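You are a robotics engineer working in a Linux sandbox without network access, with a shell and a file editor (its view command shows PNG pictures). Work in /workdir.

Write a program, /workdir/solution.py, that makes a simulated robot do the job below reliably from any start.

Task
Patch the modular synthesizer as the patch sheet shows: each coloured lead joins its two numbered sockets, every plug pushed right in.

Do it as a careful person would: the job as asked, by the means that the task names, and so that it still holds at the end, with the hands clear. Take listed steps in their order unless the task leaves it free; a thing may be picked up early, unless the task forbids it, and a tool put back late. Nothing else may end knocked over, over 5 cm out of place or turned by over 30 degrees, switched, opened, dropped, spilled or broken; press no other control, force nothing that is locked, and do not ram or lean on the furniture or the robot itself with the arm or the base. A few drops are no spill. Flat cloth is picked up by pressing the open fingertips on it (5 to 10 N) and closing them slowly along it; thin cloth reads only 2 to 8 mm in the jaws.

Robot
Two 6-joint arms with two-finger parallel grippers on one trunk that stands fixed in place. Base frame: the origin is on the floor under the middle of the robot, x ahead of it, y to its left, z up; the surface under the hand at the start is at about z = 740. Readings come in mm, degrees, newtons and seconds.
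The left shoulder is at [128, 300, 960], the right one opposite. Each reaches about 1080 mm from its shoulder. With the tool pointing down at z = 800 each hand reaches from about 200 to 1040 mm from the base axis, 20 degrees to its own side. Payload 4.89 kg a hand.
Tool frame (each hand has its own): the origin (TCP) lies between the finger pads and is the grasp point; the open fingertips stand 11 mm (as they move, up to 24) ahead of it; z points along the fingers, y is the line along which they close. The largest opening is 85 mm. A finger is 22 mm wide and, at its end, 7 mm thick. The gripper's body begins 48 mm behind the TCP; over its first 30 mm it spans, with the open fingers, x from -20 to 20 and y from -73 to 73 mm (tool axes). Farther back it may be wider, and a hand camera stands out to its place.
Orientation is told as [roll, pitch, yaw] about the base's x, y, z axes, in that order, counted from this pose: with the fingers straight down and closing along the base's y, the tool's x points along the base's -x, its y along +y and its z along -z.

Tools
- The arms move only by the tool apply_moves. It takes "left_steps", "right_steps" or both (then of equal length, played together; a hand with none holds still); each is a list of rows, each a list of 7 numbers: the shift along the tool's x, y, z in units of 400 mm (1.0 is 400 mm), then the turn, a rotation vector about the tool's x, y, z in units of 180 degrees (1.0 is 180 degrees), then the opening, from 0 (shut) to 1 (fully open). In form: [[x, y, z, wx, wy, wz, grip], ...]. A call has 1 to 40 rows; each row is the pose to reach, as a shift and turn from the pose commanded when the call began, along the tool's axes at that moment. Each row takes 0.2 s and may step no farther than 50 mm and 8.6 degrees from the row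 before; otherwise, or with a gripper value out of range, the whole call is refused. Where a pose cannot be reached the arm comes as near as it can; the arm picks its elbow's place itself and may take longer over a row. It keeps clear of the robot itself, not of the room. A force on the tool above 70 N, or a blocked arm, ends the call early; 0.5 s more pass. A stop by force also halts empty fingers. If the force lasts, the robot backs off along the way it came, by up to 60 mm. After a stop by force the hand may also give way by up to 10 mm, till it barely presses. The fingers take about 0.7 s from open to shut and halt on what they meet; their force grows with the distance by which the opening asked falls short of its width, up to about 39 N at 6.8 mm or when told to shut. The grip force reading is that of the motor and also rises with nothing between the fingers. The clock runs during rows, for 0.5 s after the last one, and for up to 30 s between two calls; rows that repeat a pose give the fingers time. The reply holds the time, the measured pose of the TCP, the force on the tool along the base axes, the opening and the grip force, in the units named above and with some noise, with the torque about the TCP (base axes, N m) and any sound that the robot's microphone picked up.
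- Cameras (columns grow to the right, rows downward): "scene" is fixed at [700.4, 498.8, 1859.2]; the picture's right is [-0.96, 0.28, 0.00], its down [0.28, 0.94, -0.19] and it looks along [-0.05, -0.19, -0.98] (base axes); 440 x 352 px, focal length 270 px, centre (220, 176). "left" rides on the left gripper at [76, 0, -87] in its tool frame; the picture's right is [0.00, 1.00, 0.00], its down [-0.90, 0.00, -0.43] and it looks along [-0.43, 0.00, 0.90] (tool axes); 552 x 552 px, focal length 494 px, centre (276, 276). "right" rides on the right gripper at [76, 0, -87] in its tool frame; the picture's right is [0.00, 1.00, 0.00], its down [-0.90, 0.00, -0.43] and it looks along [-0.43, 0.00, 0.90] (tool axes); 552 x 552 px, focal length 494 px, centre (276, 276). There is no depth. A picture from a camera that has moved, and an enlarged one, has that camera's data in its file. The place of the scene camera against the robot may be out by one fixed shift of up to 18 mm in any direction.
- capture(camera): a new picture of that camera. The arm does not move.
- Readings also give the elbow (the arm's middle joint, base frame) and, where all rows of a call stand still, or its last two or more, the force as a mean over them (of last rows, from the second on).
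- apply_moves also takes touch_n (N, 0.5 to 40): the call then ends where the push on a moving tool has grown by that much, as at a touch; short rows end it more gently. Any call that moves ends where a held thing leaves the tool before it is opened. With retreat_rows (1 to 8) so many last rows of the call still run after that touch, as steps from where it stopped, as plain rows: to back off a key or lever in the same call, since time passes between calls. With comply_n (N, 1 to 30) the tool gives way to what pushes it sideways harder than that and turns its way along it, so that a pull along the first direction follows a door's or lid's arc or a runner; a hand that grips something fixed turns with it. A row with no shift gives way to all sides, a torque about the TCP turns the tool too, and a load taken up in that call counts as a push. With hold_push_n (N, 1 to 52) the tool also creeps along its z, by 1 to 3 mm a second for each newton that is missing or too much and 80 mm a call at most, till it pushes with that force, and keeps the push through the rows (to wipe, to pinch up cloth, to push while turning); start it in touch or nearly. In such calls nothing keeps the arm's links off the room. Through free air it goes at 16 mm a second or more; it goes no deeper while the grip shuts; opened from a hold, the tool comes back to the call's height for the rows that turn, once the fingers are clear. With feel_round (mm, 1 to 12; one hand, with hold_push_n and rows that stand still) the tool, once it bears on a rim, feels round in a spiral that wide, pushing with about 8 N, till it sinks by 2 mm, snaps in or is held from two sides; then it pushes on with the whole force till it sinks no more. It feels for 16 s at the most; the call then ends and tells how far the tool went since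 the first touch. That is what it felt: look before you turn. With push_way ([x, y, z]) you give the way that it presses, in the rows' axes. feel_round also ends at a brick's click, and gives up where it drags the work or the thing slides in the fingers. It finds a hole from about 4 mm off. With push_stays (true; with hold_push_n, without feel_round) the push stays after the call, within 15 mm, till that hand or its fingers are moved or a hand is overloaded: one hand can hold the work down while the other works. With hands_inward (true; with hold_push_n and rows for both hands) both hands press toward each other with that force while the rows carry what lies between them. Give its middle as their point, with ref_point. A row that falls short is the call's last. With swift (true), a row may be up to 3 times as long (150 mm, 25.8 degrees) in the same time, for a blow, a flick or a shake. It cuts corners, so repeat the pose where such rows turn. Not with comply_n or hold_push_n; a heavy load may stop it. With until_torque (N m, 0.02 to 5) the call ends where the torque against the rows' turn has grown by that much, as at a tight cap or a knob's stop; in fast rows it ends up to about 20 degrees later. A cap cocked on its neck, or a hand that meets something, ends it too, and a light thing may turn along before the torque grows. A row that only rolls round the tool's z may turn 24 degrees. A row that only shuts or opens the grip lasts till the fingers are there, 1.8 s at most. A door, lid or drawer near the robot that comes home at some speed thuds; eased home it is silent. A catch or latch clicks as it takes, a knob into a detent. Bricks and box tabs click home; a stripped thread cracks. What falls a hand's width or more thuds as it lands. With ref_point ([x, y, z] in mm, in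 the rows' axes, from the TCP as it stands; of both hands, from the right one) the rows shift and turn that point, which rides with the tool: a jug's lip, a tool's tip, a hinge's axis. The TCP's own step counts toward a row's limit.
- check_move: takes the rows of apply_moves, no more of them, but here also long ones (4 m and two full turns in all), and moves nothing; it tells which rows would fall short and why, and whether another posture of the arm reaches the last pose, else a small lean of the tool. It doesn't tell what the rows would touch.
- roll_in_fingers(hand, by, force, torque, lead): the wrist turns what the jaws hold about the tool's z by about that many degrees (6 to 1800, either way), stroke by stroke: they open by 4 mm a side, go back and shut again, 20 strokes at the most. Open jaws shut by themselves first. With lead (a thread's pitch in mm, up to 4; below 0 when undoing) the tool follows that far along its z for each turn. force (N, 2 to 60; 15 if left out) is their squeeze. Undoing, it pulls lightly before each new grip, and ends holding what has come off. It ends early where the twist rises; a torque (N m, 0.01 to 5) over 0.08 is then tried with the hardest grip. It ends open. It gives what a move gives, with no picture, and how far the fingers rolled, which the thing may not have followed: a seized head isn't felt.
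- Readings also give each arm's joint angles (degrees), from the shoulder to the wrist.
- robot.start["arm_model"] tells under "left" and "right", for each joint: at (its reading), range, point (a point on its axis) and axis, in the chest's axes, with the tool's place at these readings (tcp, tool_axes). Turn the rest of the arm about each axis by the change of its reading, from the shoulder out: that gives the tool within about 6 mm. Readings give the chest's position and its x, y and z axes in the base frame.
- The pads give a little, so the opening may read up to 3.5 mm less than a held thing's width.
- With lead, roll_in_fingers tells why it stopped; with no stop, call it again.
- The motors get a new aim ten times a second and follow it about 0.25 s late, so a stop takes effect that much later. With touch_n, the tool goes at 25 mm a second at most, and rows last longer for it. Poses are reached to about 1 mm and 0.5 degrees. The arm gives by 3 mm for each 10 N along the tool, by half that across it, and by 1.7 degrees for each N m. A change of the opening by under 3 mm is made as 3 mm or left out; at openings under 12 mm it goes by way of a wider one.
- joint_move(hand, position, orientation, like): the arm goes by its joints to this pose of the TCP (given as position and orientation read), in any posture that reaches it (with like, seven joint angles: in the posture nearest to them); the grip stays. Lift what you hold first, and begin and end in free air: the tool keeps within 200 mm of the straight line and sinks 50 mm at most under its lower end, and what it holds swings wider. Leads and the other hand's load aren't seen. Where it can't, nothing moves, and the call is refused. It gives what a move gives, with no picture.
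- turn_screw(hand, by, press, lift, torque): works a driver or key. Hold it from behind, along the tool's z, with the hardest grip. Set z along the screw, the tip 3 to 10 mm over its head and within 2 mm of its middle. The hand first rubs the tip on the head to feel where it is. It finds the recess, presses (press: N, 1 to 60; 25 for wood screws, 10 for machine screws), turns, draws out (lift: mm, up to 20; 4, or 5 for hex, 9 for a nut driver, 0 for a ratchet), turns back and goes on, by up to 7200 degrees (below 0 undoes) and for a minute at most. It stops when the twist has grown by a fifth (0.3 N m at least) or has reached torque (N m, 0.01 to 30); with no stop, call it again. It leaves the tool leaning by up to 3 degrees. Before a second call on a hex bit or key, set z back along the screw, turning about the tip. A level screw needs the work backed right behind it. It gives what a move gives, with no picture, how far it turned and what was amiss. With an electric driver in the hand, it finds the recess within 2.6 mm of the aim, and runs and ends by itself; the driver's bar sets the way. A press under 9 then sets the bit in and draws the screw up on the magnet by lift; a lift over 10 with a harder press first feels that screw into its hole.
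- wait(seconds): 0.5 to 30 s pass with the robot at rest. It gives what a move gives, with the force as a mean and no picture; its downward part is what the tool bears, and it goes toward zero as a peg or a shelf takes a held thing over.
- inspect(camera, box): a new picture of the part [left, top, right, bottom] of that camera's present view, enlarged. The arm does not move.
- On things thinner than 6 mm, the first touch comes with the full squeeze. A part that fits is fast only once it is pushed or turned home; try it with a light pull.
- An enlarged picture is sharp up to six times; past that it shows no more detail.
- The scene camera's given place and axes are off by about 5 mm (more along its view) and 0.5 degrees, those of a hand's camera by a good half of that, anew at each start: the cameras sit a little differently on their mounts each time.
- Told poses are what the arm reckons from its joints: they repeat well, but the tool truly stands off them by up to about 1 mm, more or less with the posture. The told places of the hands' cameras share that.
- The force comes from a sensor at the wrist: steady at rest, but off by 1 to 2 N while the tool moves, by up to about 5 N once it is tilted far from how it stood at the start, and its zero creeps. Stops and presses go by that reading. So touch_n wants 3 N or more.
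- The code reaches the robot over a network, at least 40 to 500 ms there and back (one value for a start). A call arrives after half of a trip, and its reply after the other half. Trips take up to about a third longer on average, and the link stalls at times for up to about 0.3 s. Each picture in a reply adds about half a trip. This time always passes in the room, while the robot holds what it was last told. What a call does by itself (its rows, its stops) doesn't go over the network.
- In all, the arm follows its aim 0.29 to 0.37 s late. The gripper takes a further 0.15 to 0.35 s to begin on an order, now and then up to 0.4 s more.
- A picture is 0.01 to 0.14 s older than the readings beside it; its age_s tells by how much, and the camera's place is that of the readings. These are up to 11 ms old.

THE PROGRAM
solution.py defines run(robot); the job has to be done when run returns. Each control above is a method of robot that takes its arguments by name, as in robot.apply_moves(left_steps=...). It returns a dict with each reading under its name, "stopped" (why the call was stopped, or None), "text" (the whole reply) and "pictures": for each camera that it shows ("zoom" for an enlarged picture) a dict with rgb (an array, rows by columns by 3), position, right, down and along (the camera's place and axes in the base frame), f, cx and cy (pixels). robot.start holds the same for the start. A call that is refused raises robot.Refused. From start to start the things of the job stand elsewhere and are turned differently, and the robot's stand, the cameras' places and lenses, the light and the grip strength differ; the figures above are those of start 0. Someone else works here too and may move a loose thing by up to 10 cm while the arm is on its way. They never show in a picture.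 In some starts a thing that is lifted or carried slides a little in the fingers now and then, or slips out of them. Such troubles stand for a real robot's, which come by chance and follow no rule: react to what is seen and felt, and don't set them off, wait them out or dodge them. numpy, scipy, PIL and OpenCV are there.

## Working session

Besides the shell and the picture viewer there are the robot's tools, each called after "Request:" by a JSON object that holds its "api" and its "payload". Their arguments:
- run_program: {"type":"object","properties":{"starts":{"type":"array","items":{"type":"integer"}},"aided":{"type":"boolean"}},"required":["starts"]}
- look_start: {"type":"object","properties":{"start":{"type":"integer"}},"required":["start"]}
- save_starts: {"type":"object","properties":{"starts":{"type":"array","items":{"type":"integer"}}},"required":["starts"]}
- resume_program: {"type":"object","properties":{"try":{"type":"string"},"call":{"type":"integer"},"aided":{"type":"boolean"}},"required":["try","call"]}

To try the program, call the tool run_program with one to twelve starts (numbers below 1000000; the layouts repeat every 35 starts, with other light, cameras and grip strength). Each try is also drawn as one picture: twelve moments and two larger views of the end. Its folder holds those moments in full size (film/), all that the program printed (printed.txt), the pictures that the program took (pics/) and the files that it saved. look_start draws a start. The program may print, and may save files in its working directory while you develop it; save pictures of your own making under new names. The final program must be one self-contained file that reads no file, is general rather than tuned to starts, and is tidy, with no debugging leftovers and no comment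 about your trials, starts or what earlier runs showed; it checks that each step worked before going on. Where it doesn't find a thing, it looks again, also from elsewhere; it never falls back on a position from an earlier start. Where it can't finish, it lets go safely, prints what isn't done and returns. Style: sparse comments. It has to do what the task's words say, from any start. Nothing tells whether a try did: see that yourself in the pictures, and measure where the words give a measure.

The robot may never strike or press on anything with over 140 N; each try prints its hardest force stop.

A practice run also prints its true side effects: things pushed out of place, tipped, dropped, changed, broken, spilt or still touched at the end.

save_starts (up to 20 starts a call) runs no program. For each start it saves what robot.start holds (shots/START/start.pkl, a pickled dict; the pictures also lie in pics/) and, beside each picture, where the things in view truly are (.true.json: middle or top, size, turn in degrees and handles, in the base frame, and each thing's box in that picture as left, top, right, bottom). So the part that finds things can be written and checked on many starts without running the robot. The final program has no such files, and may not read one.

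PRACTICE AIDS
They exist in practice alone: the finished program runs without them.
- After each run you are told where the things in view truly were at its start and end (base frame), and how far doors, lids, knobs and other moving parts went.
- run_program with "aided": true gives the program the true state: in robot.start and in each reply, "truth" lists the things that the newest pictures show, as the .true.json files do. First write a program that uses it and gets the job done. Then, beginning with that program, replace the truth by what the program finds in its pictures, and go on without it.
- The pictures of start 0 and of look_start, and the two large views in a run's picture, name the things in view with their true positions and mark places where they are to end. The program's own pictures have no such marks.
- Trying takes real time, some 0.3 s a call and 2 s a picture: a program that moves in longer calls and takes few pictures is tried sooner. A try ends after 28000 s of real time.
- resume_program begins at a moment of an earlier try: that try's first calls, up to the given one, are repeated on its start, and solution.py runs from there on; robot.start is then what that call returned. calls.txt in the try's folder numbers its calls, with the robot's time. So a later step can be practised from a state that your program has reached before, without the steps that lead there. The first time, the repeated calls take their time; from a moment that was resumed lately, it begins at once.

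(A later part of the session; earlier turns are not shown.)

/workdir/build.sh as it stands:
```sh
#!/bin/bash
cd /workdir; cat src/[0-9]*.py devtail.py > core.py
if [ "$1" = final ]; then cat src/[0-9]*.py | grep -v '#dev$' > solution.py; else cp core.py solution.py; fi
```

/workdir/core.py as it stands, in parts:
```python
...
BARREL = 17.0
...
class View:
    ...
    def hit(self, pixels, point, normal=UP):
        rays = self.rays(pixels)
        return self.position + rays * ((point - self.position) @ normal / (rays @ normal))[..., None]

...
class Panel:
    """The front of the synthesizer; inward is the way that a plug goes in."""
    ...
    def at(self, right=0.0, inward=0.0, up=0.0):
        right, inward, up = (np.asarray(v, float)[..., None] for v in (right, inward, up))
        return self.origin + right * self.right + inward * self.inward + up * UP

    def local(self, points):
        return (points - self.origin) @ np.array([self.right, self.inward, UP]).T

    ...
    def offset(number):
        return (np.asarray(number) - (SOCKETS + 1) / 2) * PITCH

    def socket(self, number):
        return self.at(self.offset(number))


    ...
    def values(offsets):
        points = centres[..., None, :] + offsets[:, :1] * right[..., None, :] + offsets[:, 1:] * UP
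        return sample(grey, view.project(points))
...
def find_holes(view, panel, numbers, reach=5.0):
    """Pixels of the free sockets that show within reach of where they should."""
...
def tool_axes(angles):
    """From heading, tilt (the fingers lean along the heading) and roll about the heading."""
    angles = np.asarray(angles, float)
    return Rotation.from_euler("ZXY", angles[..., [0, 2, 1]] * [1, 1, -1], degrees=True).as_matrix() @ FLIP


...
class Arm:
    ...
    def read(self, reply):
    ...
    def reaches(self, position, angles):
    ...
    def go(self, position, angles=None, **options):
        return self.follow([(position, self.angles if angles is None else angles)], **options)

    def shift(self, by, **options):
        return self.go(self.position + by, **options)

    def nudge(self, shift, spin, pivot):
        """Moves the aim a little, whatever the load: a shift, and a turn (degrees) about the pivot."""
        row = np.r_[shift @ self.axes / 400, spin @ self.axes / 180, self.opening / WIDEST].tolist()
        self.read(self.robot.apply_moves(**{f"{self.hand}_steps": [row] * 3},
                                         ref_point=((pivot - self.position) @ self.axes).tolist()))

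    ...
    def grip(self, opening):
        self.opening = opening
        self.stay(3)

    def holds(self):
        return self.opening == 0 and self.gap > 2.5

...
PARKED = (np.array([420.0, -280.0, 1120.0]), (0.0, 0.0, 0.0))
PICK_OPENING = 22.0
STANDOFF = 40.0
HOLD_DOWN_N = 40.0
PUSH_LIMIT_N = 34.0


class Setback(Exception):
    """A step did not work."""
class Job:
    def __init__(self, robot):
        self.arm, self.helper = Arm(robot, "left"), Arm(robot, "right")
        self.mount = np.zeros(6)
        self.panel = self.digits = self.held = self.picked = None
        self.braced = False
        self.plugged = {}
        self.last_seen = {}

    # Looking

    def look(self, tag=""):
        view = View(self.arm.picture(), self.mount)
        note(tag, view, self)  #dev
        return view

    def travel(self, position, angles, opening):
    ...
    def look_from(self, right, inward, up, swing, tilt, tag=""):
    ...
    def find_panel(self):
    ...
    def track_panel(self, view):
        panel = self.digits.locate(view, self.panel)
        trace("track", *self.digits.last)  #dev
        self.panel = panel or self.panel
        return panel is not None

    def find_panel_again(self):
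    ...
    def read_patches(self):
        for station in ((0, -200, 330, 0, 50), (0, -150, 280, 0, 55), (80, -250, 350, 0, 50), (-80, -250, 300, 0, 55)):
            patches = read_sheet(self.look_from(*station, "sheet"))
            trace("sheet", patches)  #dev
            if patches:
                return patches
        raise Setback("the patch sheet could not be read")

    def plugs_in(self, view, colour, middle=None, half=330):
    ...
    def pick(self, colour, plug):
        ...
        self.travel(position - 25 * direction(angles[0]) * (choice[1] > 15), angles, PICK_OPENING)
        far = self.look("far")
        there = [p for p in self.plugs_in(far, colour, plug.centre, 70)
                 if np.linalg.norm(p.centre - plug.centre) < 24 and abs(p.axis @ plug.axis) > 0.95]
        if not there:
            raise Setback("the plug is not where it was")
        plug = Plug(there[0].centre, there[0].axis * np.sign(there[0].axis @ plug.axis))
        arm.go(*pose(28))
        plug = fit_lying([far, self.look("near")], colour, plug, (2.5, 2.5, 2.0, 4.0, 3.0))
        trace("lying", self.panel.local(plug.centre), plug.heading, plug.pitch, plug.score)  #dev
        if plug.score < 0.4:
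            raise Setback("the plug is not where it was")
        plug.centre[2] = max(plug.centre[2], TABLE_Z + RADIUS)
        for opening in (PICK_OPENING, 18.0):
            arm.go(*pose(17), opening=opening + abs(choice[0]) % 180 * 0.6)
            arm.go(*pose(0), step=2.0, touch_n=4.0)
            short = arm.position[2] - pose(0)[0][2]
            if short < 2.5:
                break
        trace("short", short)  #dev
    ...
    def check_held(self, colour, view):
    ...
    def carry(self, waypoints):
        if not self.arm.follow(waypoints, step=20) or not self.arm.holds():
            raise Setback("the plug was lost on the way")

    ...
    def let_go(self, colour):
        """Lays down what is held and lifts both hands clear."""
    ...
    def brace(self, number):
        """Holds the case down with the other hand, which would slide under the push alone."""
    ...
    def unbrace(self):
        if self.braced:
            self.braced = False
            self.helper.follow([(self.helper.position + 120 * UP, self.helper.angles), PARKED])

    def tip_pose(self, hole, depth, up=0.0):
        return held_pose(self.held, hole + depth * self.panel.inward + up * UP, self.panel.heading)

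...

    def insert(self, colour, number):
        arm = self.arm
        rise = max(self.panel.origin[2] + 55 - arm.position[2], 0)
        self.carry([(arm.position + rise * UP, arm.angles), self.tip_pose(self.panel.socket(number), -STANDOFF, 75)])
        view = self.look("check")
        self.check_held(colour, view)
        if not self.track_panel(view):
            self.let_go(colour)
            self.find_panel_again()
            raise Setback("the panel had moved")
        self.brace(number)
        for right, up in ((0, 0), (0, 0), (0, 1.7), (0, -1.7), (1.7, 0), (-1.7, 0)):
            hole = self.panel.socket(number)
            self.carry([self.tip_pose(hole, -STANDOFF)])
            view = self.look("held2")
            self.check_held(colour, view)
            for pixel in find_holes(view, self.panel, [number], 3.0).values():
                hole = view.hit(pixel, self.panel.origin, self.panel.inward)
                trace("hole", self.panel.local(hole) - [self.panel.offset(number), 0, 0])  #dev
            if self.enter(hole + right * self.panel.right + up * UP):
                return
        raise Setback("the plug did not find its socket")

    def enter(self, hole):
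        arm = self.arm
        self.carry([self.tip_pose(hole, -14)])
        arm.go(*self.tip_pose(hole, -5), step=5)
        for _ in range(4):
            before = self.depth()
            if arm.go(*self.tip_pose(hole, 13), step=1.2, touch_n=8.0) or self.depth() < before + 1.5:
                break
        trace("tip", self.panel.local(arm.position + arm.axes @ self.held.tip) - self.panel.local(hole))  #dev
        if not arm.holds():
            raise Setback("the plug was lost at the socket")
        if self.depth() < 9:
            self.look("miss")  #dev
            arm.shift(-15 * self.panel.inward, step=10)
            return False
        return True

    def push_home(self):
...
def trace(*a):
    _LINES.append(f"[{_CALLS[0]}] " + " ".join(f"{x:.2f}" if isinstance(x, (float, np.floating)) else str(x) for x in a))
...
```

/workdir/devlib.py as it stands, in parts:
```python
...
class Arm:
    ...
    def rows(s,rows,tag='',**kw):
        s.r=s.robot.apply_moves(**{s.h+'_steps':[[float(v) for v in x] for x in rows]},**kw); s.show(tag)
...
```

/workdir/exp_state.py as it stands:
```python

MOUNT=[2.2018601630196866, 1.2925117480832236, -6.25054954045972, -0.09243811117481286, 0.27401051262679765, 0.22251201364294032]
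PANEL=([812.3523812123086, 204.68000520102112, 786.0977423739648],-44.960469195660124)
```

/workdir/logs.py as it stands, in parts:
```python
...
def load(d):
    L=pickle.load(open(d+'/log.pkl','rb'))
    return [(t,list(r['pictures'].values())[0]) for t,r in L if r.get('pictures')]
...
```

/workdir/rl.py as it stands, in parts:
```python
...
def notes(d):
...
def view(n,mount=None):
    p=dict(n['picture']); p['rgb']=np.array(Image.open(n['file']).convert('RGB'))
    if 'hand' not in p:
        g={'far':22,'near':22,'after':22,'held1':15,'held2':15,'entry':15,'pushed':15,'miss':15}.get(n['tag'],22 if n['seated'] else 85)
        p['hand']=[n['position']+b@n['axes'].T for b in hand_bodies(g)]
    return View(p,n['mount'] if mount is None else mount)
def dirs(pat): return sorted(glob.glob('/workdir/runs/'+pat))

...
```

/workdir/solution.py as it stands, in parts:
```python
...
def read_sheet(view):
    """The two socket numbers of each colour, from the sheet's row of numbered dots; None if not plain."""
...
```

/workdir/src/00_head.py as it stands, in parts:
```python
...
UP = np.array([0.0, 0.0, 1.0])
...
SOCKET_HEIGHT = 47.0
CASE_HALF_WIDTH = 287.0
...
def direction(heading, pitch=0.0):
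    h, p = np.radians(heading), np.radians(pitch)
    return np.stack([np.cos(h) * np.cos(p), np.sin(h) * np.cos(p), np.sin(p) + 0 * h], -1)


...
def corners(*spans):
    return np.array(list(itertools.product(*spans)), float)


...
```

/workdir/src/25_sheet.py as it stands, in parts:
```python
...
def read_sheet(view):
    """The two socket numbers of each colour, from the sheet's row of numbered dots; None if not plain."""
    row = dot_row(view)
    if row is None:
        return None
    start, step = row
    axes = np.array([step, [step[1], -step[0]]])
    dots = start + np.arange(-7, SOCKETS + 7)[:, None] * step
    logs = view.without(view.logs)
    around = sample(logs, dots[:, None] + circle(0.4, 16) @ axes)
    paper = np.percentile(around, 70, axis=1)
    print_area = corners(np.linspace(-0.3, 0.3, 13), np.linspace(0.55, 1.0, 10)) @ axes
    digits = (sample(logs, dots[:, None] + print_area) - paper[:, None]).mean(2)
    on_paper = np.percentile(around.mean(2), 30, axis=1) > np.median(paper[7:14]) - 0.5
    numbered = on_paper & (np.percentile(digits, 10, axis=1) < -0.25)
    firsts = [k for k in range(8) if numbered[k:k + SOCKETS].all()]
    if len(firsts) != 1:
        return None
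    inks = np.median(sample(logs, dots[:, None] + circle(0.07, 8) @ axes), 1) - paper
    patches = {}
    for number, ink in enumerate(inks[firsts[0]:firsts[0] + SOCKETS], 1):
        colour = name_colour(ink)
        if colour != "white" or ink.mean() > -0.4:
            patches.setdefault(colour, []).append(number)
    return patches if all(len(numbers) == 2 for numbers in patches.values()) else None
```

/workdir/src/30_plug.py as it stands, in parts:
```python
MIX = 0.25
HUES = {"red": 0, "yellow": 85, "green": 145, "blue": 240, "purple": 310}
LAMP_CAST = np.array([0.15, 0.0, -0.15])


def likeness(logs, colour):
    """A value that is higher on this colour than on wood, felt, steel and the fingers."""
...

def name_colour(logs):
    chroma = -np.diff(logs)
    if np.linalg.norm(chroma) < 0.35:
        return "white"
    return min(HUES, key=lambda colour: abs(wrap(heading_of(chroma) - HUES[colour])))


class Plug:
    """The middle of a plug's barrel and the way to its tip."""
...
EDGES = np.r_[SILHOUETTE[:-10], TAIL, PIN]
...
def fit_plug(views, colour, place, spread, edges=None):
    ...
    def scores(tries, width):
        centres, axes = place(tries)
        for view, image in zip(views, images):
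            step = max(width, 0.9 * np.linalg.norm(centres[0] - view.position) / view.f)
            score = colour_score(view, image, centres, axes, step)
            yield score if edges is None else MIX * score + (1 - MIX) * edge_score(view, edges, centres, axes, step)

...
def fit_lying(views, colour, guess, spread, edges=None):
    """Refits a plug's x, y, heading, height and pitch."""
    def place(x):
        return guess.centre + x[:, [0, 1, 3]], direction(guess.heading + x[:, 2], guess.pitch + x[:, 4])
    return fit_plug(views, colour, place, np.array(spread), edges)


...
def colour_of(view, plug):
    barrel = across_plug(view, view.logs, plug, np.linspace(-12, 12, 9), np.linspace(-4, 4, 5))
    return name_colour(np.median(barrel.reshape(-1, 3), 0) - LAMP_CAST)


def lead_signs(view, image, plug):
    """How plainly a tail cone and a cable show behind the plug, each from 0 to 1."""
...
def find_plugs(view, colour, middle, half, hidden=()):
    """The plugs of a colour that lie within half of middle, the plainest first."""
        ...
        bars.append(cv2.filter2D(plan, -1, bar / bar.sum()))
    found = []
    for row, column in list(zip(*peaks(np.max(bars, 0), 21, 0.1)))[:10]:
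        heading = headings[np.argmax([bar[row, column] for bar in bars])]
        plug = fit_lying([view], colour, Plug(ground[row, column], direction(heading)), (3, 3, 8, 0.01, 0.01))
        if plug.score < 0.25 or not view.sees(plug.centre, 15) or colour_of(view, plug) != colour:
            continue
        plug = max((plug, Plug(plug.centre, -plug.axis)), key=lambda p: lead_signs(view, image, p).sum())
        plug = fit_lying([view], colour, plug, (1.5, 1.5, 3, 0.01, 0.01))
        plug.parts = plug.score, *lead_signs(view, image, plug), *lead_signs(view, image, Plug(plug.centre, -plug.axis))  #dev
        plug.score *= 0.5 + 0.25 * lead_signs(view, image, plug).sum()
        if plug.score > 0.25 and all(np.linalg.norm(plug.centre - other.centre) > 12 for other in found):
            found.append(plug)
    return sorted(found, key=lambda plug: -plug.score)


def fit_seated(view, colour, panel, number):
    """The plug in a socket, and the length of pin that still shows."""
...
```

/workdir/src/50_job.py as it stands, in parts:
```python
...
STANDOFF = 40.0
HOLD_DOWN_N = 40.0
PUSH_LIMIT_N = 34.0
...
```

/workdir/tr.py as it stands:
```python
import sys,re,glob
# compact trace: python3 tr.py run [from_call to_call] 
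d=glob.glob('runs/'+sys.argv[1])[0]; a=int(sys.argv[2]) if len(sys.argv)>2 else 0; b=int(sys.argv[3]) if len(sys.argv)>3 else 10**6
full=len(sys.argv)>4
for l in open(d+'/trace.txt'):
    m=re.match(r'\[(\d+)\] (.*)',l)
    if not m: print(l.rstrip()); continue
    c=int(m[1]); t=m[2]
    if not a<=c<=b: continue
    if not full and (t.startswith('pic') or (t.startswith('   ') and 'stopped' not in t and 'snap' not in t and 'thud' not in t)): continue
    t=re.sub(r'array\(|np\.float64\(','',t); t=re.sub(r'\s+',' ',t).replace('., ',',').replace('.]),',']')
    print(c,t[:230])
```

View /workdir/view/a.png

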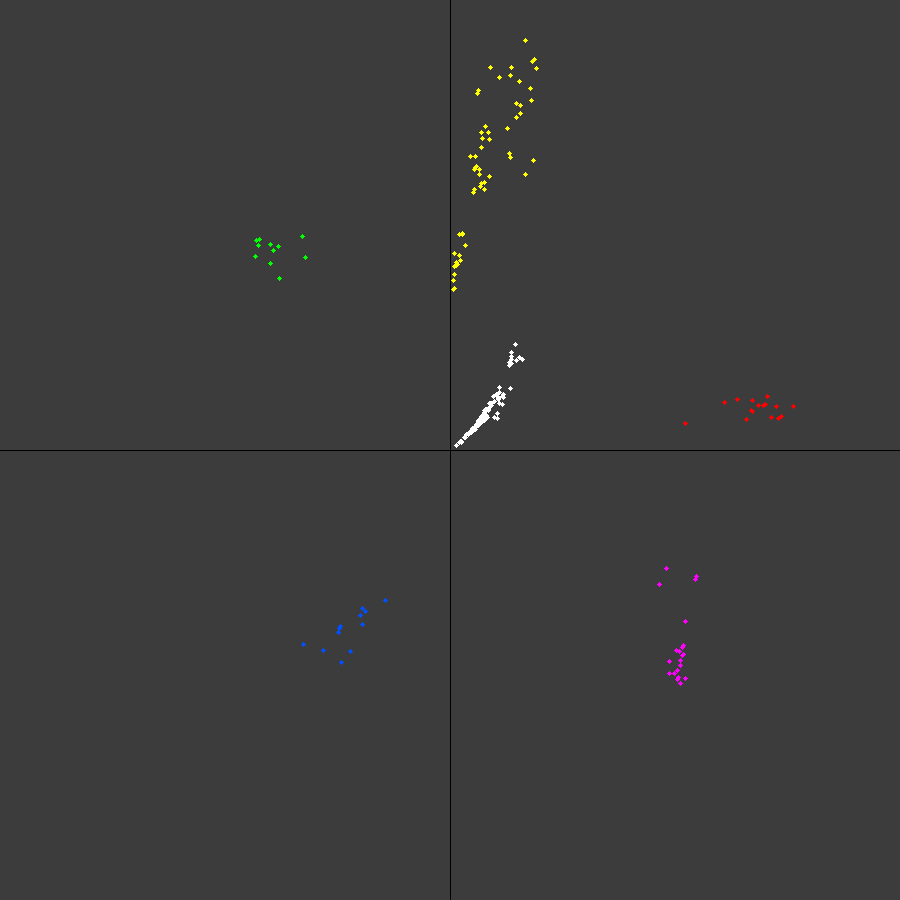

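```bash
cd /workdir && python3 - <<'E'
s=open('src/30_plug.py').read()
s=s.replace('''HUES = {"red": 0, "yellow": 85, "green": 145, "blue": 240, "purple": 310}
LAMP_CAST = np.array([0.15, 0.0, -0.15])
''','''HUES = {"red": 3, "yellow": 88, "green": 142, "blue": 240, "purple": 315}
''')
s=s.replace('''def name_colour(logs):
    chroma = -np.diff(logs)
    if np.linalg.norm(chroma) < 0.35:
        return "white"
''','''def name_hue(chroma):
''')
s=s.replace('''np.linspace(-12, 12, 9), np.linspace(-4, 4, 5))
    return name_colour(np.median(barrel.reshape(-1, 3), 0) - LAMP_CAST)
''','''np.linspace(-12, 12, 9), np.linspace(-5.5, 5.5, 7))
    chroma = -np.diff(np.nan_to_num(barrel).mean((0, 1)))
    lamplight = np.clip(chroma.mean(), 0, 0.25)
    return "white" if np.linalg.norm(chroma - lamplight) < 0.22 else name_hue(chroma - 0.07)
''')
s=s.replace("MIX = 0.25\n","").replace("MIX * score + (1 - MIX) * edge_score","0.25 * score + 0.75 * edge_score")
open('src/30_plug.py','w').write(s)
s=open('src/25_sheet.py').read()
s=s.replace('''        colour = name_colour(ink)
''','''        colour = name_hue(-np.diff(ink)) if np.linalg.norm(np.diff(ink)) > 0.35 else "white"
''')
open('src/25_sheet.py','w').write(s)
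E
./build.sh
cat > candstat.py <<'E'
import sys,pickle,core,time
from rl import *
from multiprocessing import Pool
def one(n):
    v=view(n); P=n['panel']; rows=[]
    hidden=[corners((-CASE_HALF_WIDTH, CASE_HALF_WIDTH), (-3, 380), (-SOCKET_HEIGHT, 40))]+[corners(P.offset(k) + np.array([-8, 8]), (-36, 0), (-8, 8)) for k in n['seated']]
    for c in ('white','yellow',np.random.default_rng(n['call']).choice(['red','green','blue','purple'])):
        T=[(np.array(t['centre'])-9*direction(t['yaw']+90,t['tilt']-90),direction(t['yaw']+90,t['tilt']-90)) for t in n['truth'] if t['name']==c+' synthesizer plug']
        im=likeness(v.logs,c)
        for p in find_plugs(v,c,v.hit(v.centre,753.5*UP),330,[P.at(*b.T) for b in hidden]):
            if not -380<P.local(p.centre)[1]<150: continue
            lab='?' if c=='yellow' else 'F'
            for cc,ax in T:
                if np.linalg.norm((cc-p.centre)[:2])<14: lab='T' if ax@p.axis>0.9 else 'flip' if ax@p.axis<-0.9 else 'F'
            e=[fit_lying([v],c,Plug(p.centre-1.5*UP,s*p.axis),(2,2,3,2,3),EDGES).score for s in (1,-1)]
            rows.append((c,lab,n['dir'][-10:],n['call'],n['tag'],P.local(p.centre)[:2].round(),p.score,p.parts,e))
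    return rows
if __name__=='__main__':
    N=[n for d in dirs('009*')+dirs('010*') for n in notes(d) if n['tag'] in('over','far') and n['truth']]
    N=N[::3]; print(len(N))
    with Pool() as pool: R=sum(pool.map(one,N),[])
    pickle.dump(R,open('cands.pkl','wb'))
E
export OMP_NUM_THREADS=1; time python3 candstat.py; python3 - <<'E'
import pickle,numpy as np
R=pickle.load(open('/workdir/cands.pkl','rb'))
for grp in (('white',),('red','green','blue','purple'),('yellow',)):
  for lab in ('T','flip','F','?'):
    S=[r for r in R if r[0] in grp and r[1]==lab]
    if S: print(grp[0],lab,len(S),'old',np.percentile([r[6] for r in S],[0,5,25,50,75,95,100]).round(2),'edge',np.percentile([r[8][0] for r in S],[0,5,25,50,75,95,100]).round(2),'diff',np.percentile([r[8][0]-r[8][1] for r in S],[0,5,50,100]).round(2))
for r in R:
    if (r[1] in('T','flip') and (r[8][0]<0.5 or r[8][0]-r[8][1]<0.06)) or (r[1]=='F' and max(r[8])>0.42): print(r[:6],round(r[6],2),np.round(r[7],2).tolist(),np.round(r[8],2).tolist())
print(sorted((round(max(r[8]),2),round(r[6],2)) for r in R if r[0]=='yellow'))
E
```

```text
82
white T 79 old [0.64 0.71 0.89 0.94 0.97 0.98 0.99] edge [0.61 0.63 0.68 0.72 0.75 0.8  0.82] diff [0.03 0.15 0.2  0.32]
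white F 223 old [0.25 0.26 0.28 0.31 0.39 0.58 0.75] edge [0.12 0.16 0.23 0.28 0.34 0.43 0.59] diff [-0.16 -0.08  0.    0.18]
red T 29 old [0.47 0.64 0.89 0.92 0.97 0.99 0.99] edge [0.25 0.52 0.56 0.61 0.69 0.79 0.81] diff [-0.02  0.05  0.17  0.29]
red F 2 old [0.28 0.28 0.28 0.29 0.3  0.3  0.31] edge [0.27 0.27 0.28 0.3  0.31 0.32 0.32] diff [-0.04 -0.03  0.03  0.1 ]
yellow ? 63 old [0.25 0.26 0.3  0.37 0.77 0.94 0.99] edge [0.12 0.22 0.31 0.39 0.57 0.78 0.85] diff [-0.3  -0.07  0.05  0.35]
('white', 'F', '009_start0', 54, 'over', array([-410., -128.])) 0.61 [0.65, 0.91, 0.81, 0.16, 0.45] [0.4, 0.42]
('white', 'F', '009_start0', 54, 'over', array([-410.,  -81.])) 0.53 [0.7, 0.78, 0.23, 0.0, 0.0] [0.49, 0.38]
(np.str_('red'), 'T', '009_start0', 112, 'over', array([-306., -116.])) 0.92 [0.92, 1.0, 1.0, 0.0, 0.0] [0.56, 0.53]
('white', 'F', '009_start0', 170, 'over', array([  9., -67.])) 0.28 [0.43, 0.0, 0.59, 0.0, 0.0] [0.45, 0.33]
('white', 'F', '009_start0', 303, 'over', array([-180., -177.])) 0.65 [0.7, 0.99, 0.73, 0.6, 0.73] [0.43, 0.46]
('white', 'F', '009_start0', 303, 'over', array([-179.,  -75.])) 0.51 [0.55, 0.92, 0.8, 0.0, 0.03] [0.46, 0.35]
('white', 'T', '009_start3', 232, 'over', array([ 404., -105.])) 0.89 [0.9, 0.97, 0.98, 0.94, 0.32] [0.63, 0.6]
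('white', 'F', '009_start5', 27, 'over', array([201., -90.])) 0.31 [0.41, 0.44, 0.59, 0.22, 0.2] [0.45, 0.29]
(np.str_('blue'), 'T', '009_start5', 232, 'over', array([ 230., -101.])) 0.47 [0.56, 0.35, 1.0, 0.0, 0.0] [0.25, 0.27]
('white', 'F', '010_start0', 57, 'over', array([-410.,  -78.])) 0.52 [0.64, 0.97, 0.29, 0.99, 0.03] [0.5, 0.43]
('white', 'F', '010_start0', 57, 'over', array([-300.,  -44.])) 0.27 [0.5, 0.0, 0.16, 0.0, 0.0] [0.43, 0.34]
('white', 'F', '010_start0', 263, 'over', array([-16., -32.])) 0.25 [0.5, 0.0, 0.0, 0.0, 0.0] [0.42, 0.4]
('white', 'F', '010_start2', 361, 'over', array([ 16., -67.])) 0.39 [0.57, 0.0, 0.74, 0.22, 0.0] [0.51, 0.34]
('white', 'F', '010_start2', 629, 'far', array([-182.,  -78.])) 0.75 [0.76, 1.0, 0.97, 0.0, 0.1] [0.42, 0.43]
('white', 'F', '010_start4', 150, 'over', array([-408.,  -68.])) 0.59 [0.73, 0.81, 0.4, 0.0, 0.0] [0.36, 0.43]
('white', 'F', '010_start4', 150, 'over', array([-380.,  -58.])) 0.31 [0.55, 0.0, 0.23, 0.0, 0.0] [0.49, 0.33]
('white', 'F', '010_start4', 520, 'over', array([ 12., -73.])) 0.3 [0.45, 0.0, 0.62, 0.0, 0.0] [0.47, 0.33]
('white', 'F', '010_start6', 58, 'over', array([-306.,  -51.])) 0.31 [0.56, 0.0, 0.22, 0.0, 0.0] [0.59, 0.41]
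('white', 'F', '010_start6', 58, 'over', array([-300.,  -92.])) 0.25 [0.45, 0.0, 0.25, 0.0, 0.15] [0.33, 0.42]
('white', 'F', '010_start6', 125, 'over', array([-388.,  -56.])) 0.31 [0.55, 0.0, 0.23, 0.0, 0.0] [0.47, 0.32]
('white', 'F', '010_start6', 836, 'over', array([ 134., -206.])) 0.45 [0.71, 0.0, 0.5, 0.0, 0.0] [0.4, 0.45]
('white', 'F', '010_start6', 927, 'over', array([ 16., -34.])) 0.32 [0.53, 0.0, 0.41, 0.08, 0.0] [0.33, 0.42]
('white', 'F', '010_start6', 944, 'over', array([ 133., -211.])) 0.53 [0.71, 0.0, 0.98, 0.0, 0.0] [0.43, 0.44]
[(0.12, np.float32(0.27)), (0.13, np.float32(0.25)), (0.19, np.float32(0.39)), (0.22, np.float32(0.26)), (0.24, np.float32(0.28)), (0.25, np.float32(0.28)), (0.26, np.float32(0.31)), (0.27, np.float32(0.37)), (0.28, np.float32(0.28)), (0.3, np.float32(0.56)), (0.31, np.float32(0.4)), (0.32, np.float32(0.25)), (0.32, np.float32(0.32)), (0.33, np.float32(0.26)), (0.33, np.float32(0.29)), (0.33, np.float32(0.33)), (0.33, np.float32(0.57)), (0.34, np.float32(0.3)), (0.34, np.float32(0.34)), (0.34, np.float32(0.35)), (0.34, np.float32(0.62)), (0.35, np.float32(0.28)), (0.35, np.float32(0.29)), (0.35, np.float32(0.29)), (0.36, np.float32(0.25)), (0.36, np.float32(0.31)), (0.37, np.float32(0.26)), (0.37, np.float32(0.3)), (0.37, np.float32(0.31)), (0.39, np.float32(0.34)), (0.39, np.float32(0.47)), (0.4, np.float32(0.28)), (0.41, np.float32(0.33)), (0.42, np.float32(0.48)), (0.43, np.float32(0.26)), (0.43, np.float32(0.31)), (0.45, np.float32(0.35)), (0.48, np.float32(0.77)), (0.5, np.float32(0.36)), (0.51, np.float32(0.64)), (0.52, np.float32(0.35)), (0.52, np.float32(0.78)), (0.52, np.float32(0.8)), (0.56, np.float32(0.55)), (0.56, np.float32(0.71)), (0.56, np.float32(0.75)), (0.57, np.float32(0.82)), (0.59, np.float32(0.5)), (0.59, np.float32(0.86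)), (0.6, np.float32(0.93)), (0.62, np.float32(0.91)), (0.63, np.float32(0.87)), (0.64, np.float32(0.62)), (0.64, np.float32(0.92)), (0.65, np.float32(0.86)), (0.66, np.float32(0.41)), (0.66, np.float32(0.89)), (0.7, np.float32(0.78)), (0.71, np.float32(0.84)), (0.79, np.float32(0.98)), (0.82, np.float32(0.94)), (0.83, np.float32(0.95)), (0.85, np.float32(0.99))]
real	2m43.997s
user	5m6.860s
sys	0m4.352s
```

```bash
cd /workdir && python3 - <<'E'
s=open('src/30_plug.py').read()
old=s[s.index("        plug = fit_lying([view], colour, plug, (1.5, 1.5, 3, 0.01, 0.01))\n"):s.index("    return sorted(found")]
new='''        plug = fit_lying([view], colour, plug, (1.5, 1.5, 3, 0.01, 0.01))
        plug.score *= 0.5 + 0.25 * lead_signs(view, image, plug).sum()
        if plug.score > 0.4 and all(np.linalg.norm(plug.centre - other.centre) > 12 for other in found):
            edges = fit_lying([view], colour, plug, (2, 2, 3, 2, 3), EDGES).score
            found.append(Plug(plug.centre, plug.axis, float(np.sqrt(plug.score * max(edges, 0)))))
'''
s=s.replace(old,new); open('src/30_plug.py','w').write(s)
E
./build.sh; cat > t_seat.py <<'E'
import sys,re
from rl import *
from multiprocessing import Pool
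def one(a):
    n,num,c,snap=a
    p,e=fit_seated(view(n),c,n['panel'],num); return n['tag'],c,snap,e,p.score,n['dir'][-10:],n['call'],num
if __name__=='__main__':
    J=[]
    for d in dirs(sys.argv[1]):
        tr=open(d+'/trace.txt').read()
        cols={int(m[1]):(m[2],int(m[3])) for m in re.finditer(r'\[(\d+)\] == (\w+) (\d+)',tr)}
        seat={int(m[1]):m[2]=='True' for m in re.finditer(r'\[(\d+)\] seated \S+ \S+ (\w+)',tr)}
        for n in notes(d):
            if n['tag']=='after':
                c,num=cols[max(k for k in cols if k<=n['call'])]; J.append((n,num,c,seat.get(n['call'])))
            if n['tag']=='final':
                r=n['panel'].local(n['position'])[0]
                J+=[(n,k,c,True) for k,c in n['seated'].items() if abs(n['panel'].offset(k)-r)<60]
    with Pool() as pool: R=pool.map(one,J)
    for tag in ('after','final'):
        for c in ('red','yellow','green','blue','purple','white'):
            r=np.array([x[3:5] for x in R if x[0]==tag and x[1]==c and x[2]])
            if len(r): print(tag,c,len(r),np.percentile(r[:,0],[0,50,100]).round(1),np.percentile(r[:,1],[0,50]).round(2).tolist())
    for x in R:
        if not x[2]: print(x[1],round(x[3],1),round(x[4],2),x[5:],end='; ')
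E
export OMP_NUM_THREADS=1; time python3 t_seat.py '010*'
```

```text
after red 8 [-1.  -0.   0.4] [0.77, 0.83]
after yellow 7 [-0.   0.2  0.5] [0.76, 0.83]
after green 8 [-0.5 -0.2  0.6] [0.79, 0.82]
after blue 8 [-0.3  0.1  0.4] [0.81, 0.87]
after purple 8 [-0.2  0.3  0.8] [0.8, 0.82]
after white 3 [-1.2  0.1  0.2] [0.69, 0.71]
final red 4 [-0.5 -0.2  0.2] [0.72, 0.82]
final yellow 7 [-0.4  0.2  0.8] [0.7, 0.79]
final green 8 [-0.6 -0.   0.5] [0.71, 0.78]
final blue 8 [-0.4  0.1  0.4] [0.74, 0.81]
final purple 8 [-0.5  0.2  1.2] [0.68, 0.74]
final white 2 [-0.4 -0.1  0.3] [0.64, 0.69]
blue 11.4 0.86 ('010_start2', 201, 8); yellow 2.0 0.84 ('010_start4', 63, 6); red 9.9 0.81 ('010_start4', 218, 7); purple 11.2 0.84 ('010_start4', 602, 10); purple 9.5 0.82 ('010_start6', 733, 10); white -2.4 0.23 ('010_start6', 886, 13); 
real	0m8.793s
user	0m15.372s
sys	0m1.271s
```

```bash
cd /workdir && python3 - <<'E'
s=open('src/50_job.py').read()
s=s.replace('''PUSH_LIMIT_N = 34.0
''','''RIM_PUSH_N, GRIP_PUSH_N, FULL_PUSH_N = 14.0, 32.0, 45.0
''')
s=s.replace('''        self.last_seen = {}
''','''        self.last_seen = {}
        self.failures = []
''')
s=s.replace('''        plug = fit_lying([far, self.look("near")], colour, plug, (2.5, 2.5, 2.0, 4.0, 3.0))''','''        plug = fit_lying([far, self.look("near")], colour, plug, (2.5, 2.5, 2.0, 4.0, 5.0), EDGES)''')
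s=s.replace('''        if plug.score < 0.4:
            raise Setback("the plug is not where it was")''','''        if plug.score < 0.42:
            raise Setback("the plug does not show from close by")''')
a=s.index("    def insert(self, colour, number):")
new='''    def insert(self, colour, number):
        """Puts the held plug into its socket and lets go; True if it snapped in."""
        arm = self.arm
        rise = max(self.panel.origin[2] + 55 - arm.position[2], 0)
        self.carry([(arm.position + rise * UP, arm.angles), self.tip_pose(self.panel.socket(number), -STANDOFF, 75)])
        view = self.look("check")
        self.check_held(colour, view)
        if not self.track_panel(view):
            self.let_go(colour)
            self.find_panel_again()
            raise Setback("the panel had moved")
        self.brace(number)
        for right, up in ((0, 0), (0, 0), (0, 1.7), (0, -1.7), (1.7, 0), (-1.7, 0)):
            hole = self.panel.socket(number)
            self.carry([self.tip_pose(hole, -STANDOFF)])
            view = self.look("held2")
            self.check_held(colour, view)
            for pixel in find_holes(view, self.panel, [number], 3.0).values():
                hole = view.hit(pixel, self.panel.origin, self.panel.inward)
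                trace("hole", self.panel.local(hole) - [self.panel.offset(number), 0, 0])  #dev
            hole = hole + right * self.panel.right + up * UP
            self.carry([self.tip_pose(hole, -16), self.tip_pose(hole, -9), self.tip_pose(hole, -4)])
            snapped = self.push_in(GRIP_PUSH_N)
            if not arm.holds():
                raise Setback("the plug was lost at the socket")
            if self.depth() > 13:
                arm.grip(PICK_OPENING)
                return snapped
            self.look("miss")  #dev
            arm.shift((-14 - self.depth()) * self.panel.inward, step=4)
        raise Setback("the plug did not find its socket")

    def push_in(self, limit):
        """Feeds the plug in by small steps, yielding to the socket; True if it snapped in or took the full push."""
        arm, inward = self.arm, self.panel.inward
        snaps, free_force, free_torque = arm.snaps, arm.force, arm.torque
        snapped, stalls = False, 0
        for _ in range(32):
            depth, force = self.depth(), arm.force - free_force
            push = -force @ inward
            if not snapped and arm.snaps > snaps:
                snapped, limit = True, min(limit, push + 4)
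            stalled = push > (limit if depth > 6 else RIM_PUSH_N)
            stalls += stalled
            pivot = arm.position + arm.axes @ self.held.tip - max(depth, 0) / 2 * inward
            twist = arm.torque - free_torque + np.cross(arm.position - pivot, force) / 1000
            twist -= twist @ inward * inward
            trace(f"tip {depth:.1f} push {push:.1f} side {force @ self.panel.right:.1f} {force[2]:.1f} T {twist @ self.panel.right:.2f} {twist[2]:.2f}")  #dev
            if stalls > (0 if snapped or depth > 28 else 3) or depth > 33 + 0.2 * push:
                break
            step = -1.0 if stalled else 1.5 if snapped else 2.5 if push > 2 else 3.0
            spin = np.sign(twist) * np.clip(10 * (np.abs(twist) - 0.07 - 0.002 * push), 0, 1.2)
            arm.nudge(step * inward + 0.15 * (force + push * inward), spin, pivot)
        arm.shift(-0.15 * max(push, 0) * inward, step=3)
        return snapped or push > FULL_PUSH_N

    def above(self, number):
        return self.panel.at(self.panel.offset(number), -35, 85), (self.panel.heading, 25, 0)

    def secure(self, number, home):
        """Looks at a plug in its socket, and pushes on its back till no pin shows."""
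        arm, colour = self.arm, self.plugged[number]
        for pushes_left in (3, 2, 1, 0):
            arm.go(*self.above(number), step=20)
            view = self.look("after")
            self.track_panel(view)
            plug, showing = fit_seated(view, colour, self.panel, number)
            trace("seated", showing, plug.score, home)  #dev
            if plug.score < 0.42 or showing > 24:
                del self.plugged[number]
                self.last_seen[colour] = arm.position
                raise Setback("the plug did not stay in its socket")
            if showing < (2.0 if home else 0.6):
                self.home.add(number)
                break
            if pushes_left:
                home = self.press(number, plug)
        self.unbrace()

    def press(self, number, plug):
        """Shuts the fingers round a plug's tail, where they cannot slide, and pushes on the barrel's back."""
        arm = self.arm
        if not self.braced:
            self.brace(number)
        for tilt in (8, 16, 25):
            angles = (self.panel.heading, tilt, 0)
            position = plug.centre - (BARREL + 2) * plug.axis - tool_axes(angles) @ [-11, 0, 19]
            if arm.reaches(position, angles):
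                break
        arm.go(position + 30 * UP, angles, step=20)
        arm.go(position, angles, step=3, touch_n=5.0)
        arm.grip(0.0)
        self.held = Plug(arm.axes.T @ (plug.centre - arm.position), arm.axes.T @ plug.axis)
        home = self.push_in(FULL_PUSH_N)
        arm.grip(PICK_OPENING)
        return home

    # The whole job

    def failed_near(self, plug):
        return sum(np.linalg.norm(plug.centre - place) < 15 for place in self.failures)

    def patch(self, colour, numbers, plugs):
        """Plugs in a lead's free ends, the nearer plug into the farther socket so it is not twisted."""
        sightings, setbacks = self.sightings(colour), 0
        while setbacks < 8:
            free = [number for number in numbers if number not in self.plugged]
            if not free:
                return
            plug = None
            try:
                while not plugs:
                    plugs = next(sightings, None)
                    if plugs is None:
                        return
                    plugs = [p for p in plugs if p.score > 0.5 + 0.12 * self.failed_near(p)][:len(free)]
                middle = np.mean([p.centre for p in plugs], 0)
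                side = np.sign(self.panel.local(middle)[0] - np.mean(self.panel.offset(numbers)))
                plug = min(plugs, key=lambda p: (self.failed_near(p), side * self.panel.local(p.centre)[0]))
                number = min(free, key=lambda n: side * n)
                trace("==", colour, number, setbacks)  #dev
                plugs, sightings = [], self.sightings(colour)
                self.pick(colour, plug)
                plug = None
                snapped = self.insert(colour, number)
                self.plugged[number] = colour
                self.secure(number, snapped)
            except Setback as setback:
                trace("setback", setback)  #dev
                setbacks += 1
                self.failures += [plug.centre] if plug else []
                self.let_go(colour)

    def inspect(self):
        """Looks along the row, and deals again with each plug that is not plainly home."""
        doubtful = []
        for middle in (13, 10, 7, 4, 1):
            view = self.look_from(self.panel.offset(middle), -110, 110, 0, 20, "final")
            self.track_panel(view)
            for number in set(self.plugged) & {middle - 1, middle, middle + 1}:
                plug, showing = fit_seated(view, self.plugged[number], self.panel, number)
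                trace("final", number, showing, plug.score)  #dev
                if plug.score < 0.42 or showing > 1.5 or number not in self.home:
                    doubtful.append(number)
        for number in doubtful:
            self.home.discard(number)
            try:
                self.travel(*self.above(number), PICK_OPENING)
                self.secure(number, False)
            except Setback:
                self.let_go(None)

    def missing(self):
        return [f"{colour} {number}" for colour, numbers in self.patches.items()
                for number in numbers if number not in self.home]

    def run(self):
        self.helper.go(*PARKED, opening=0.0)
        self.find_panel()
        self.patches = self.read_patches()
        views = [self.look_from(right, -250, 230, 0, 0, "over") for right in (300, -300)]
        leads = {}
        for colour in self.patches:
            plugs = [plug for view in views for plug in self.plugs_in(view, colour) if plug.score > 0.5]
            leads[colour] = sorted(plugs, key=lambda plug: -plug.score)[:2]
        places = {colour: self.panel.local(plugs[0].centre)[0] if plugs else np.inf for colour, plugs in leads.items()}
        self.last_seen = {colour: plugs[0].centre for colour, plugs in leads.items() if plugs}
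        for _ in range(3):
            self.failures = []
            for colour in sorted(self.patches, key=lambda c: (places[c] > 0, abs(places[c]))):
                self.patch(colour, self.patches[colour], leads.pop(colour, []))
            self.inspect()
            if not self.missing():
                break
        self.look_from(0, -250, 230, 0, 0, "end")  #dev


def run(robot):
    job = Job(robot)
    try:
        job.run()
    except (Setback, robot.Refused) as trouble:
        print("Stopped early:", trouble)
    job.let_go(None)
    if not job.patches:
        print("Not done: no lead is plugged in.")
    elif job.missing():
        print("Not done: these plugs are not home:", ", ".join(job.missing()))
    else:
        print("All plugs are home.")
'''
s=s[:a]+new
s=s.replace('''        self.plugged = {}
''','''        self.patches, self.plugged, self.home = {}, {}, set()
''')
open('src/50_job.py','w').write(s)
E
./build.sh
cat > exp7.py <<'E'

def _run(robot):
    job = Job(robot); job.arm.opening = PICK_OPENING; job.helper.opening = 0.0
    job.mount = np.array(MOUNT); job.panel = Panel(*PANEL); job.braced = True
    job.track_panel = lambda view: True
    job.plugged = {9: "green", 3: "green", 7: "red", 1: "red", 8: "blue"}
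    job.secure(8, False)
    job.travel(*job.above(1), PICK_OPENING)
    plug, showing = fit_seated(job.look("x"), "red", job.panel, 1)
    job.press(1, plug)
    job.secure(1, True)
    job.travel(*job.above(9), PICK_OPENING)
    trace(fit_seated(job.look("x"), "green", job.panel, 9)[1])
E
cat core.py exp_state.py exp7.py > solution.py
```

```text
(no output)
```

Request:
{"api": "resume_program", "payload": {"try": "010_start2", "call": 200, "aided": true}}

```text
start 2: the program ran to its end; ended at 483 s after 44 calls; force stops 0; side effects: none; picture: runs/012_start2/film.png
truly, at the start (base frame, mm): blue synthesizer lead middle [499.0, 227.0, 749.0]; blue synthesizer plug middle [605.0, 149.0, 753.0], turned -135.0 degrees; blue synthesizer plug middle [576.0, 120.0, 753.0], turned -135.0 degrees; red synthesizer lead middle [932.0, 637.0, 749.0]; red synthesizer plug middle [1036.0, 555.0, 753.0], turned -137.0 degrees; red synthesizer plug middle [1006.0, 528.0, 753.0], turned -137.0 degrees; purple synthesizer lead middle [440.0, 170.0, 749.0]; purple synthesizer plug middle [547.0, 91.0, 753.0], turned -135.0 degrees; purple synthesizer plug middle [517.0, 62.0, 753.0], turned -135.0 degrees; green synthesizer lead middle [872.0, 581.0, 749.0]; green synthesizer plug middle [976.0, 499.0, 753.0], turned -137.0 degrees; green synthesizer plug middle [946.0, 472.0, 753.0], turned -137.0 degrees; white synthesizer lead middle [382.0, 112.0, 749.0]; white synthesizer plug middle [488.0, 33.0, 753.0], turned -135.0 degrees; white synthesizer plug middle [459.0, 5.0, 753.0], turned -135.0 degrees; yellow synthesizer lead middle [812.0, 525.0, 749.0]
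truly, at the end (base frame, mm): blue synthesizer lead middle [649.0, 264.0, 758.0]; blue synthesizer plug middle [798.0, 195.0, 788.0], turned -136.0 degrees; red synthesizer lead middle [827.0, 381.0, 766.0]; red synthesizer plug middle [989.0, 379.0, 788.0], turned -135.0 degrees; red synthesizer plug middle [825.0, 221.0, 788.0], turned -136.0 degrees; purple synthesizer lead middle [440.0, 170.0, 749.0]; purple synthesizer plug middle [547.0, 91.0, 754.0], turned -135.0 degrees; purple synthesizer plug middle [517.0, 62.0, 754.0], turned -135.0 degrees; green synthesizer lead middle [773.0, 328.0, 765.0]; green synthesizer plug middle [935.0, 327.0, 788.0], turned -136.0 degrees; green synthesizer plug middle [771.0, 169.0, 788.0], turned -136.0 degrees; white synthesizer lead middle [382.0, 112.0, 749.0]; white synthesizer plug middle [488.0, 33.0, 754.0], turned -135.0 degrees; white synthesizer plug middle [459.0, 5.0, 754.0], turned -135.0 degrees; yellow synthesizer lead middle [811.0, 524.0, 749.0]; yellow synthesizer plug middle [914.0, 442.0, 754.0], turned -134.0 degrees
```

```bash
cd /workdir; python3 tr.py 012_start2 0 100 full | cut -c1-130
```

```text
0  l 400.00 [770.7 220.3 869.5] [-44.9 27. -0.3] F [4.4 0. 0.5] gap 22.40 
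0  r 400.00 [720.4 81.3 860.4] [45. 31.1 -0.7] F [-6.3 -4.2 40.2] gap 0.00 
1  l 401.30 [774.7 215.5 871. ] [-45. 24.7 0. ] F [3.5 0.1 0.8] gap 22.40 
2 pic after
2 seated 10.93 0.86 False
3  l 403.50 [756.8 234.8 833. ] [-45. 8.4 0.1] F [ 1.8 -0.2 0.5] gap 22.40 
4  l 406.70 [756.4 234.5 803.6] [-45. 8.1 0. ] F [ 1.6 -0.3 1.1] gap 22.40 
5  l 408.50 [756.9 234.5 803.5] [-45.1 7.8 -0.2] F [ 0.9 -2.3 1. ] gap 8.40 
5 tip 19.1 push 0.0 side 0.0 0.0 T 0.00 0.00
6  l 409.90 [757.1 234.5 803.4] [-45. 7.5 -0.2] F [-5.3 3.9 2.8] gap 8.40 
6 tip 19.1 push 8.8 side -0.0 1.8 T -0.02 0.02
7  l 411.40 [757.2 234.4 803.5] [-45. 7.1 -0.2] F [-10.5 9.6 4.2] gap 8.40 
7 tip 19.1 push 16.5 side -0.4 3.2 T -0.12 0.02
8  l 412.90 [757.4 234.4 803.6] [-44.9 6.7 -0.3] F [-15.3 13.1 3.3] gap 8.40 
8 tip 19.1 push 22.3 side 0.6 2.3 T -0.06 0.08
9  l 414.40 [757.6 234.4 803.6] [-44.9 6.4 -0.4] F [-21.8 17.2 4.4] gap 8.40 
9 tip 19.2 push 29.8 side 2.2 3.4 T -0.08 0.18
10  l 415.90 [761. 230.6 804.3] [-44.4 6.9 0. ] F [-12.8 12.7 1.4] gap 8.40 
10 tip 24.4 push 20.3 side -0.9 0.4 T 0.17 -0.01
11  l 417.40 [761.8 229.5 804.3] [-44.3 6.8 0. ] F [-15.5 15. 2.9] gap 8.40 
11 tip 25.8 push 23.8 side -0.7 1.9 T 0.07 0.04
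12  l 419.00 [764.3 227. 804.3] [-44.3 6.8 0. ] F [-12.7 12.5 0.5] gap 8.40 snap
12 tip 29.3 push 20.1 side -0.9 -0.5 T 0.20 0.02
13  l 420.40 [764.5 226.7 804.2] [-44.2 7.3 -0.1] F [-15.6 15.4 2. ] gap 8.40 
13 tip 29.8 push 24.2 side -0.9 1.0 T 0.15 0.08
14  l 422.00 [764.5 226.8 804.1] [-44.5 7.7 0. ] F [-7.7 8.8 0.8] gap 8.40 
15  l 423.90 [767. 223.2 805.3] [-44.5 8.4 -0.1] F [1.3 0.1 0.4] gap 22.00 
16  l 425.80 [774. 216.1 871.3] [-44.9 25. 0. ] F [3.8 0.1 0.4] gap 22.00 
17 pic after
17 seated 0.44 0.84 True
18  r 430.70 [ 426.4 -278.7 1106. ] [ 0.3 -1. -0.3] F [-0.6 -0.5 -0.1] gap 0.00 
19  l 432.90 [774.2 216.3 879.5] [-44.9 25. -0.1] F [4.3 0.1 0.6] gap 22.00 
20  l 435.60 [962.3 404. 871.4] [-44.9 25. -0.1] F [ 3.3 -0.2 1.2] gap 22.00 
21 pic x
21 brace -20 22 30
22  r 441.40 [841.8 199.7 889.4] [44.7 29.9 -0.1] F [ 1.2 -2. 0.8] gap 0.00 
23  r 443.00 [839.7 201.5 864.2] [45.2 29.9 -0.1] F [ 1.5 -1.9 1.6] gap 0.00 
24  r 445.90 [839.7 202.2 860.4] [45.4 31.3 -0.5] F [-5.2 -6.4 39.7] gap 0.00 
24 braced [-0.6 0.7 0.3] [-5.2 -6.4 39.7]
25  l 448.40 [952.1 414.1 832.7] [-44.9 8. 0.4] F [ 0.9 -0.5 0.9] gap 22.00 
26  l 451.50 [952.3 414.1 803.8] [-44.9 7.9 -0.2] F [ 1.4 -1. 0.5] gap 22.00 
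27  l 453.40 [952.2 414. 803.9] [-45.1 8. -0.1] F [ 1.6 -1. 0.7] gap 8.40 
27 tip 30.4 push 0.0 side 0.0 0.0 T 0.00 0.00
28  l 454.90 [952.4 414.2 803.7] [-45. 7.7 -0.2] F [-4.1 3.5 2.6] gap 8.40 
28 tip 30.3 push 7.2 side 0.8 1.9 T -0.00 0.03
29  l 456.40 [952.8 414.3 803.8] [-45. 7.3 -0.3] F [-10. 8.3 2.5] gap 8.40 
29 tip 30.4 push 14.8 side 1.6 1.8 T 0.02 0.06
30  l 457.90 [953. 414.4 804. ] [-45. 7. -0.4] F [-15.5 11.5 3.2] gap 8.40 
30 tip 30.3 push 20.9 side 3.2 2.5 T -0.00 0.13
31  l 459.40 [953.2 414.4 804.1] [-44.8 6.7 -0.4] F [-20.8 16.2 3.6] gap 8.40 
31 tip 30.4 push 28.0 side 3.7 2.9 T 0.03 0.16
32  l 460.90 [954.4 412.9 804.7] [-44.1 6.5 -0.4] F [-18.8 17.5 0.9] gap 8.40 
32 tip 32.2 push 27.5 side 1.3 0.2 T 0.25 0.05
33  l 462.30 [954.3 413.1 804.4] [-44.3 7.2 -0.3] F [-23.7 20.8 5. ] gap 8.40 
33 tip 32.2 push 33.3 side 2.5 4.3 T -0.01 0.13
34  l 463.80 [956.8 410.9 804.3] [-44.3 7.2 -0.3] F [-22.8 22.3 2.9] gap 8.40 
34 tip 35.5 push 33.7 side 0.8 2.2 T 0.07 0.04
35  l 465.30 [958.8 409.2 804.3] [-44.2 7.3 -0.2] F [-18.8 22. 0.5] gap 8.70 
35 tip 38.2 push 30.7 side -1.9 -0.2 T 0.29 -0.10
36  l 466.70 [960.9 407.9 804. ] [-44.4 8.1 0. ] F [-19.8 21.7 2.1] gap 8.70 
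36 tip 40.8 push 31.2 side -0.9 1.4 T 0.11 -0.05
37  l 468.20 [960.5 407.8 803.8] [-44. 8.7 0. ] F [-7.7 16.1 0.8] gap 8.70 
38  l 470.10 [963.4 400.4 804.5] [-44.7 9.7 -0.2] F [ 1.3 -0.4 0.5] gap 22.40 
39  l 471.90 [961.5 403.6 871.1] [-44.6 25. 0.1] F [ 3.9 -0.6 0.7] gap 22.40 
40 pic after
40 seated -9.88 0.77 True
41  r 477.60 [ 424.9 -276.4 1105.6] [-0.2 -1.2 -0.4] F [-0.3 -0.4 0. ] gap 0.00 
42  l 479.80 [961.6 403.7 879.8] [-44.6 24.9 0. ] F [4.1 0.3 0.5] gap 22.40 
43  l 482.60 [746.8 189. 871.9] [-45. 25. 0.2] F [4. 0.1 1.3] gap 22.40 
44 pic x
44 -3.52
44 cpu 1.19
```

```bash
cd /workdir && python3 - <<'E'
s=open('src/50_job.py').read()
s=s.replace("HOLD_DOWN_N = 40.0","HOLD_DOWN_N = 50.0")
s=s.replace("or depth > 33 + 0.2 * push:","or depth > 35:")
s=s.replace("        return snapped or push > FULL_PUSH_N\n","        return snapped\n")
s=s.replace("True if it snapped in or took the full push.","True if it snapped in.")
a=s.index("    def secure(self"); b=s.index("    def press(self")
s=s[:a]+'''    def secure(self, number, snapped):
        """Looks at a plug in its socket, and pushes on its back till no pin shows."""
        arm, colour = self.arm, self.plugged[number]
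        for pushes in range(4):
            arm.go(*self.above(number), step=20)
            view = self.look("after")
            if not self.track_panel(view):
                self.unbrace()
                self.find_panel_again()
                self.travel(*self.above(number), PICK_OPENING)
                continue
            plug, showing = fit_seated(view, colour, self.panel, number)
            trace("seated", showing, plug.score, snapped)  #dev
            if plug.score < 0.42 or showing > 24:
                del self.plugged[number]
                self.last_seen[colour] = arm.position
                raise Setback("the plug did not stay in its socket")
            if showing < (2.0 if snapped else 0.6 + 0.3 * pushes):
                self.home.add(number)
                break
            if pushes < 3:
                snapped = self.press(number, plug)
        self.unbrace()

'''+s[b:]
s=s.replace('''        home = self.push_in(FULL_PUSH_N)
        arm.grip(PICK_OPENING)
        return home
''','''        snapped = self.push_in(FULL_PUSH_N)
        arm.grip(PICK_OPENING)
        return snapped
''')
open('src/50_job.py','w').write(s)
E
./build.sh; python3 -m pyflakes solution.py 2>&1 | head; python3 - <<'E'
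import sys; sys.path.insert(0,'/workdir')
from rl import *
for d in dirs('009*')+dirs('010*'):
    for n in notes(d):
        if n['tag']=='sheet': print(read_sheet(view(n))=={'red': [1, 7], 'green': [3, 9], 'yellow': [4, 6], 'blue': [8, 11], 'purple': [10, 12], 'white': [13, 14]},end=' ')
for n in notes('010_start2'):
    if n['call'] in (25,664,710):
        v=view(n); P=n['panel']
        for c in ('yellow','white'): print(c,[(P.local(p.centre)[:2].round(),round(p.score,2)) for p in find_plugs(v,c,v.hit(v.centre,753.5*UP),330)])
E
```

```text
python3.13: No module named pyflakes
True True True True True True True True True True True True True True True yellow [(array([-202., -106.]), 0.65), (array([-242., -105.]), 0.63)]
white [(array([-412.,  -76.]), 0.45), (array([-184.,  -76.]), 0.45), (array([-414., -148.]), 0.42), (array([-188., -145.]), 0.38)]
yellow [(array([-199.,  -89.]), 0.68), (array([-236.,  -99.]), 0.63)]
white [(array([-62.,  83.]), 0.49), (array([-186.,  -72.]), 0.43), (array([-205., -131.]), 0.37)]
yellow [(array([-236.,  -98.]), 0.77)]
white [(array([-190.,    1.]), 0.34)]
```

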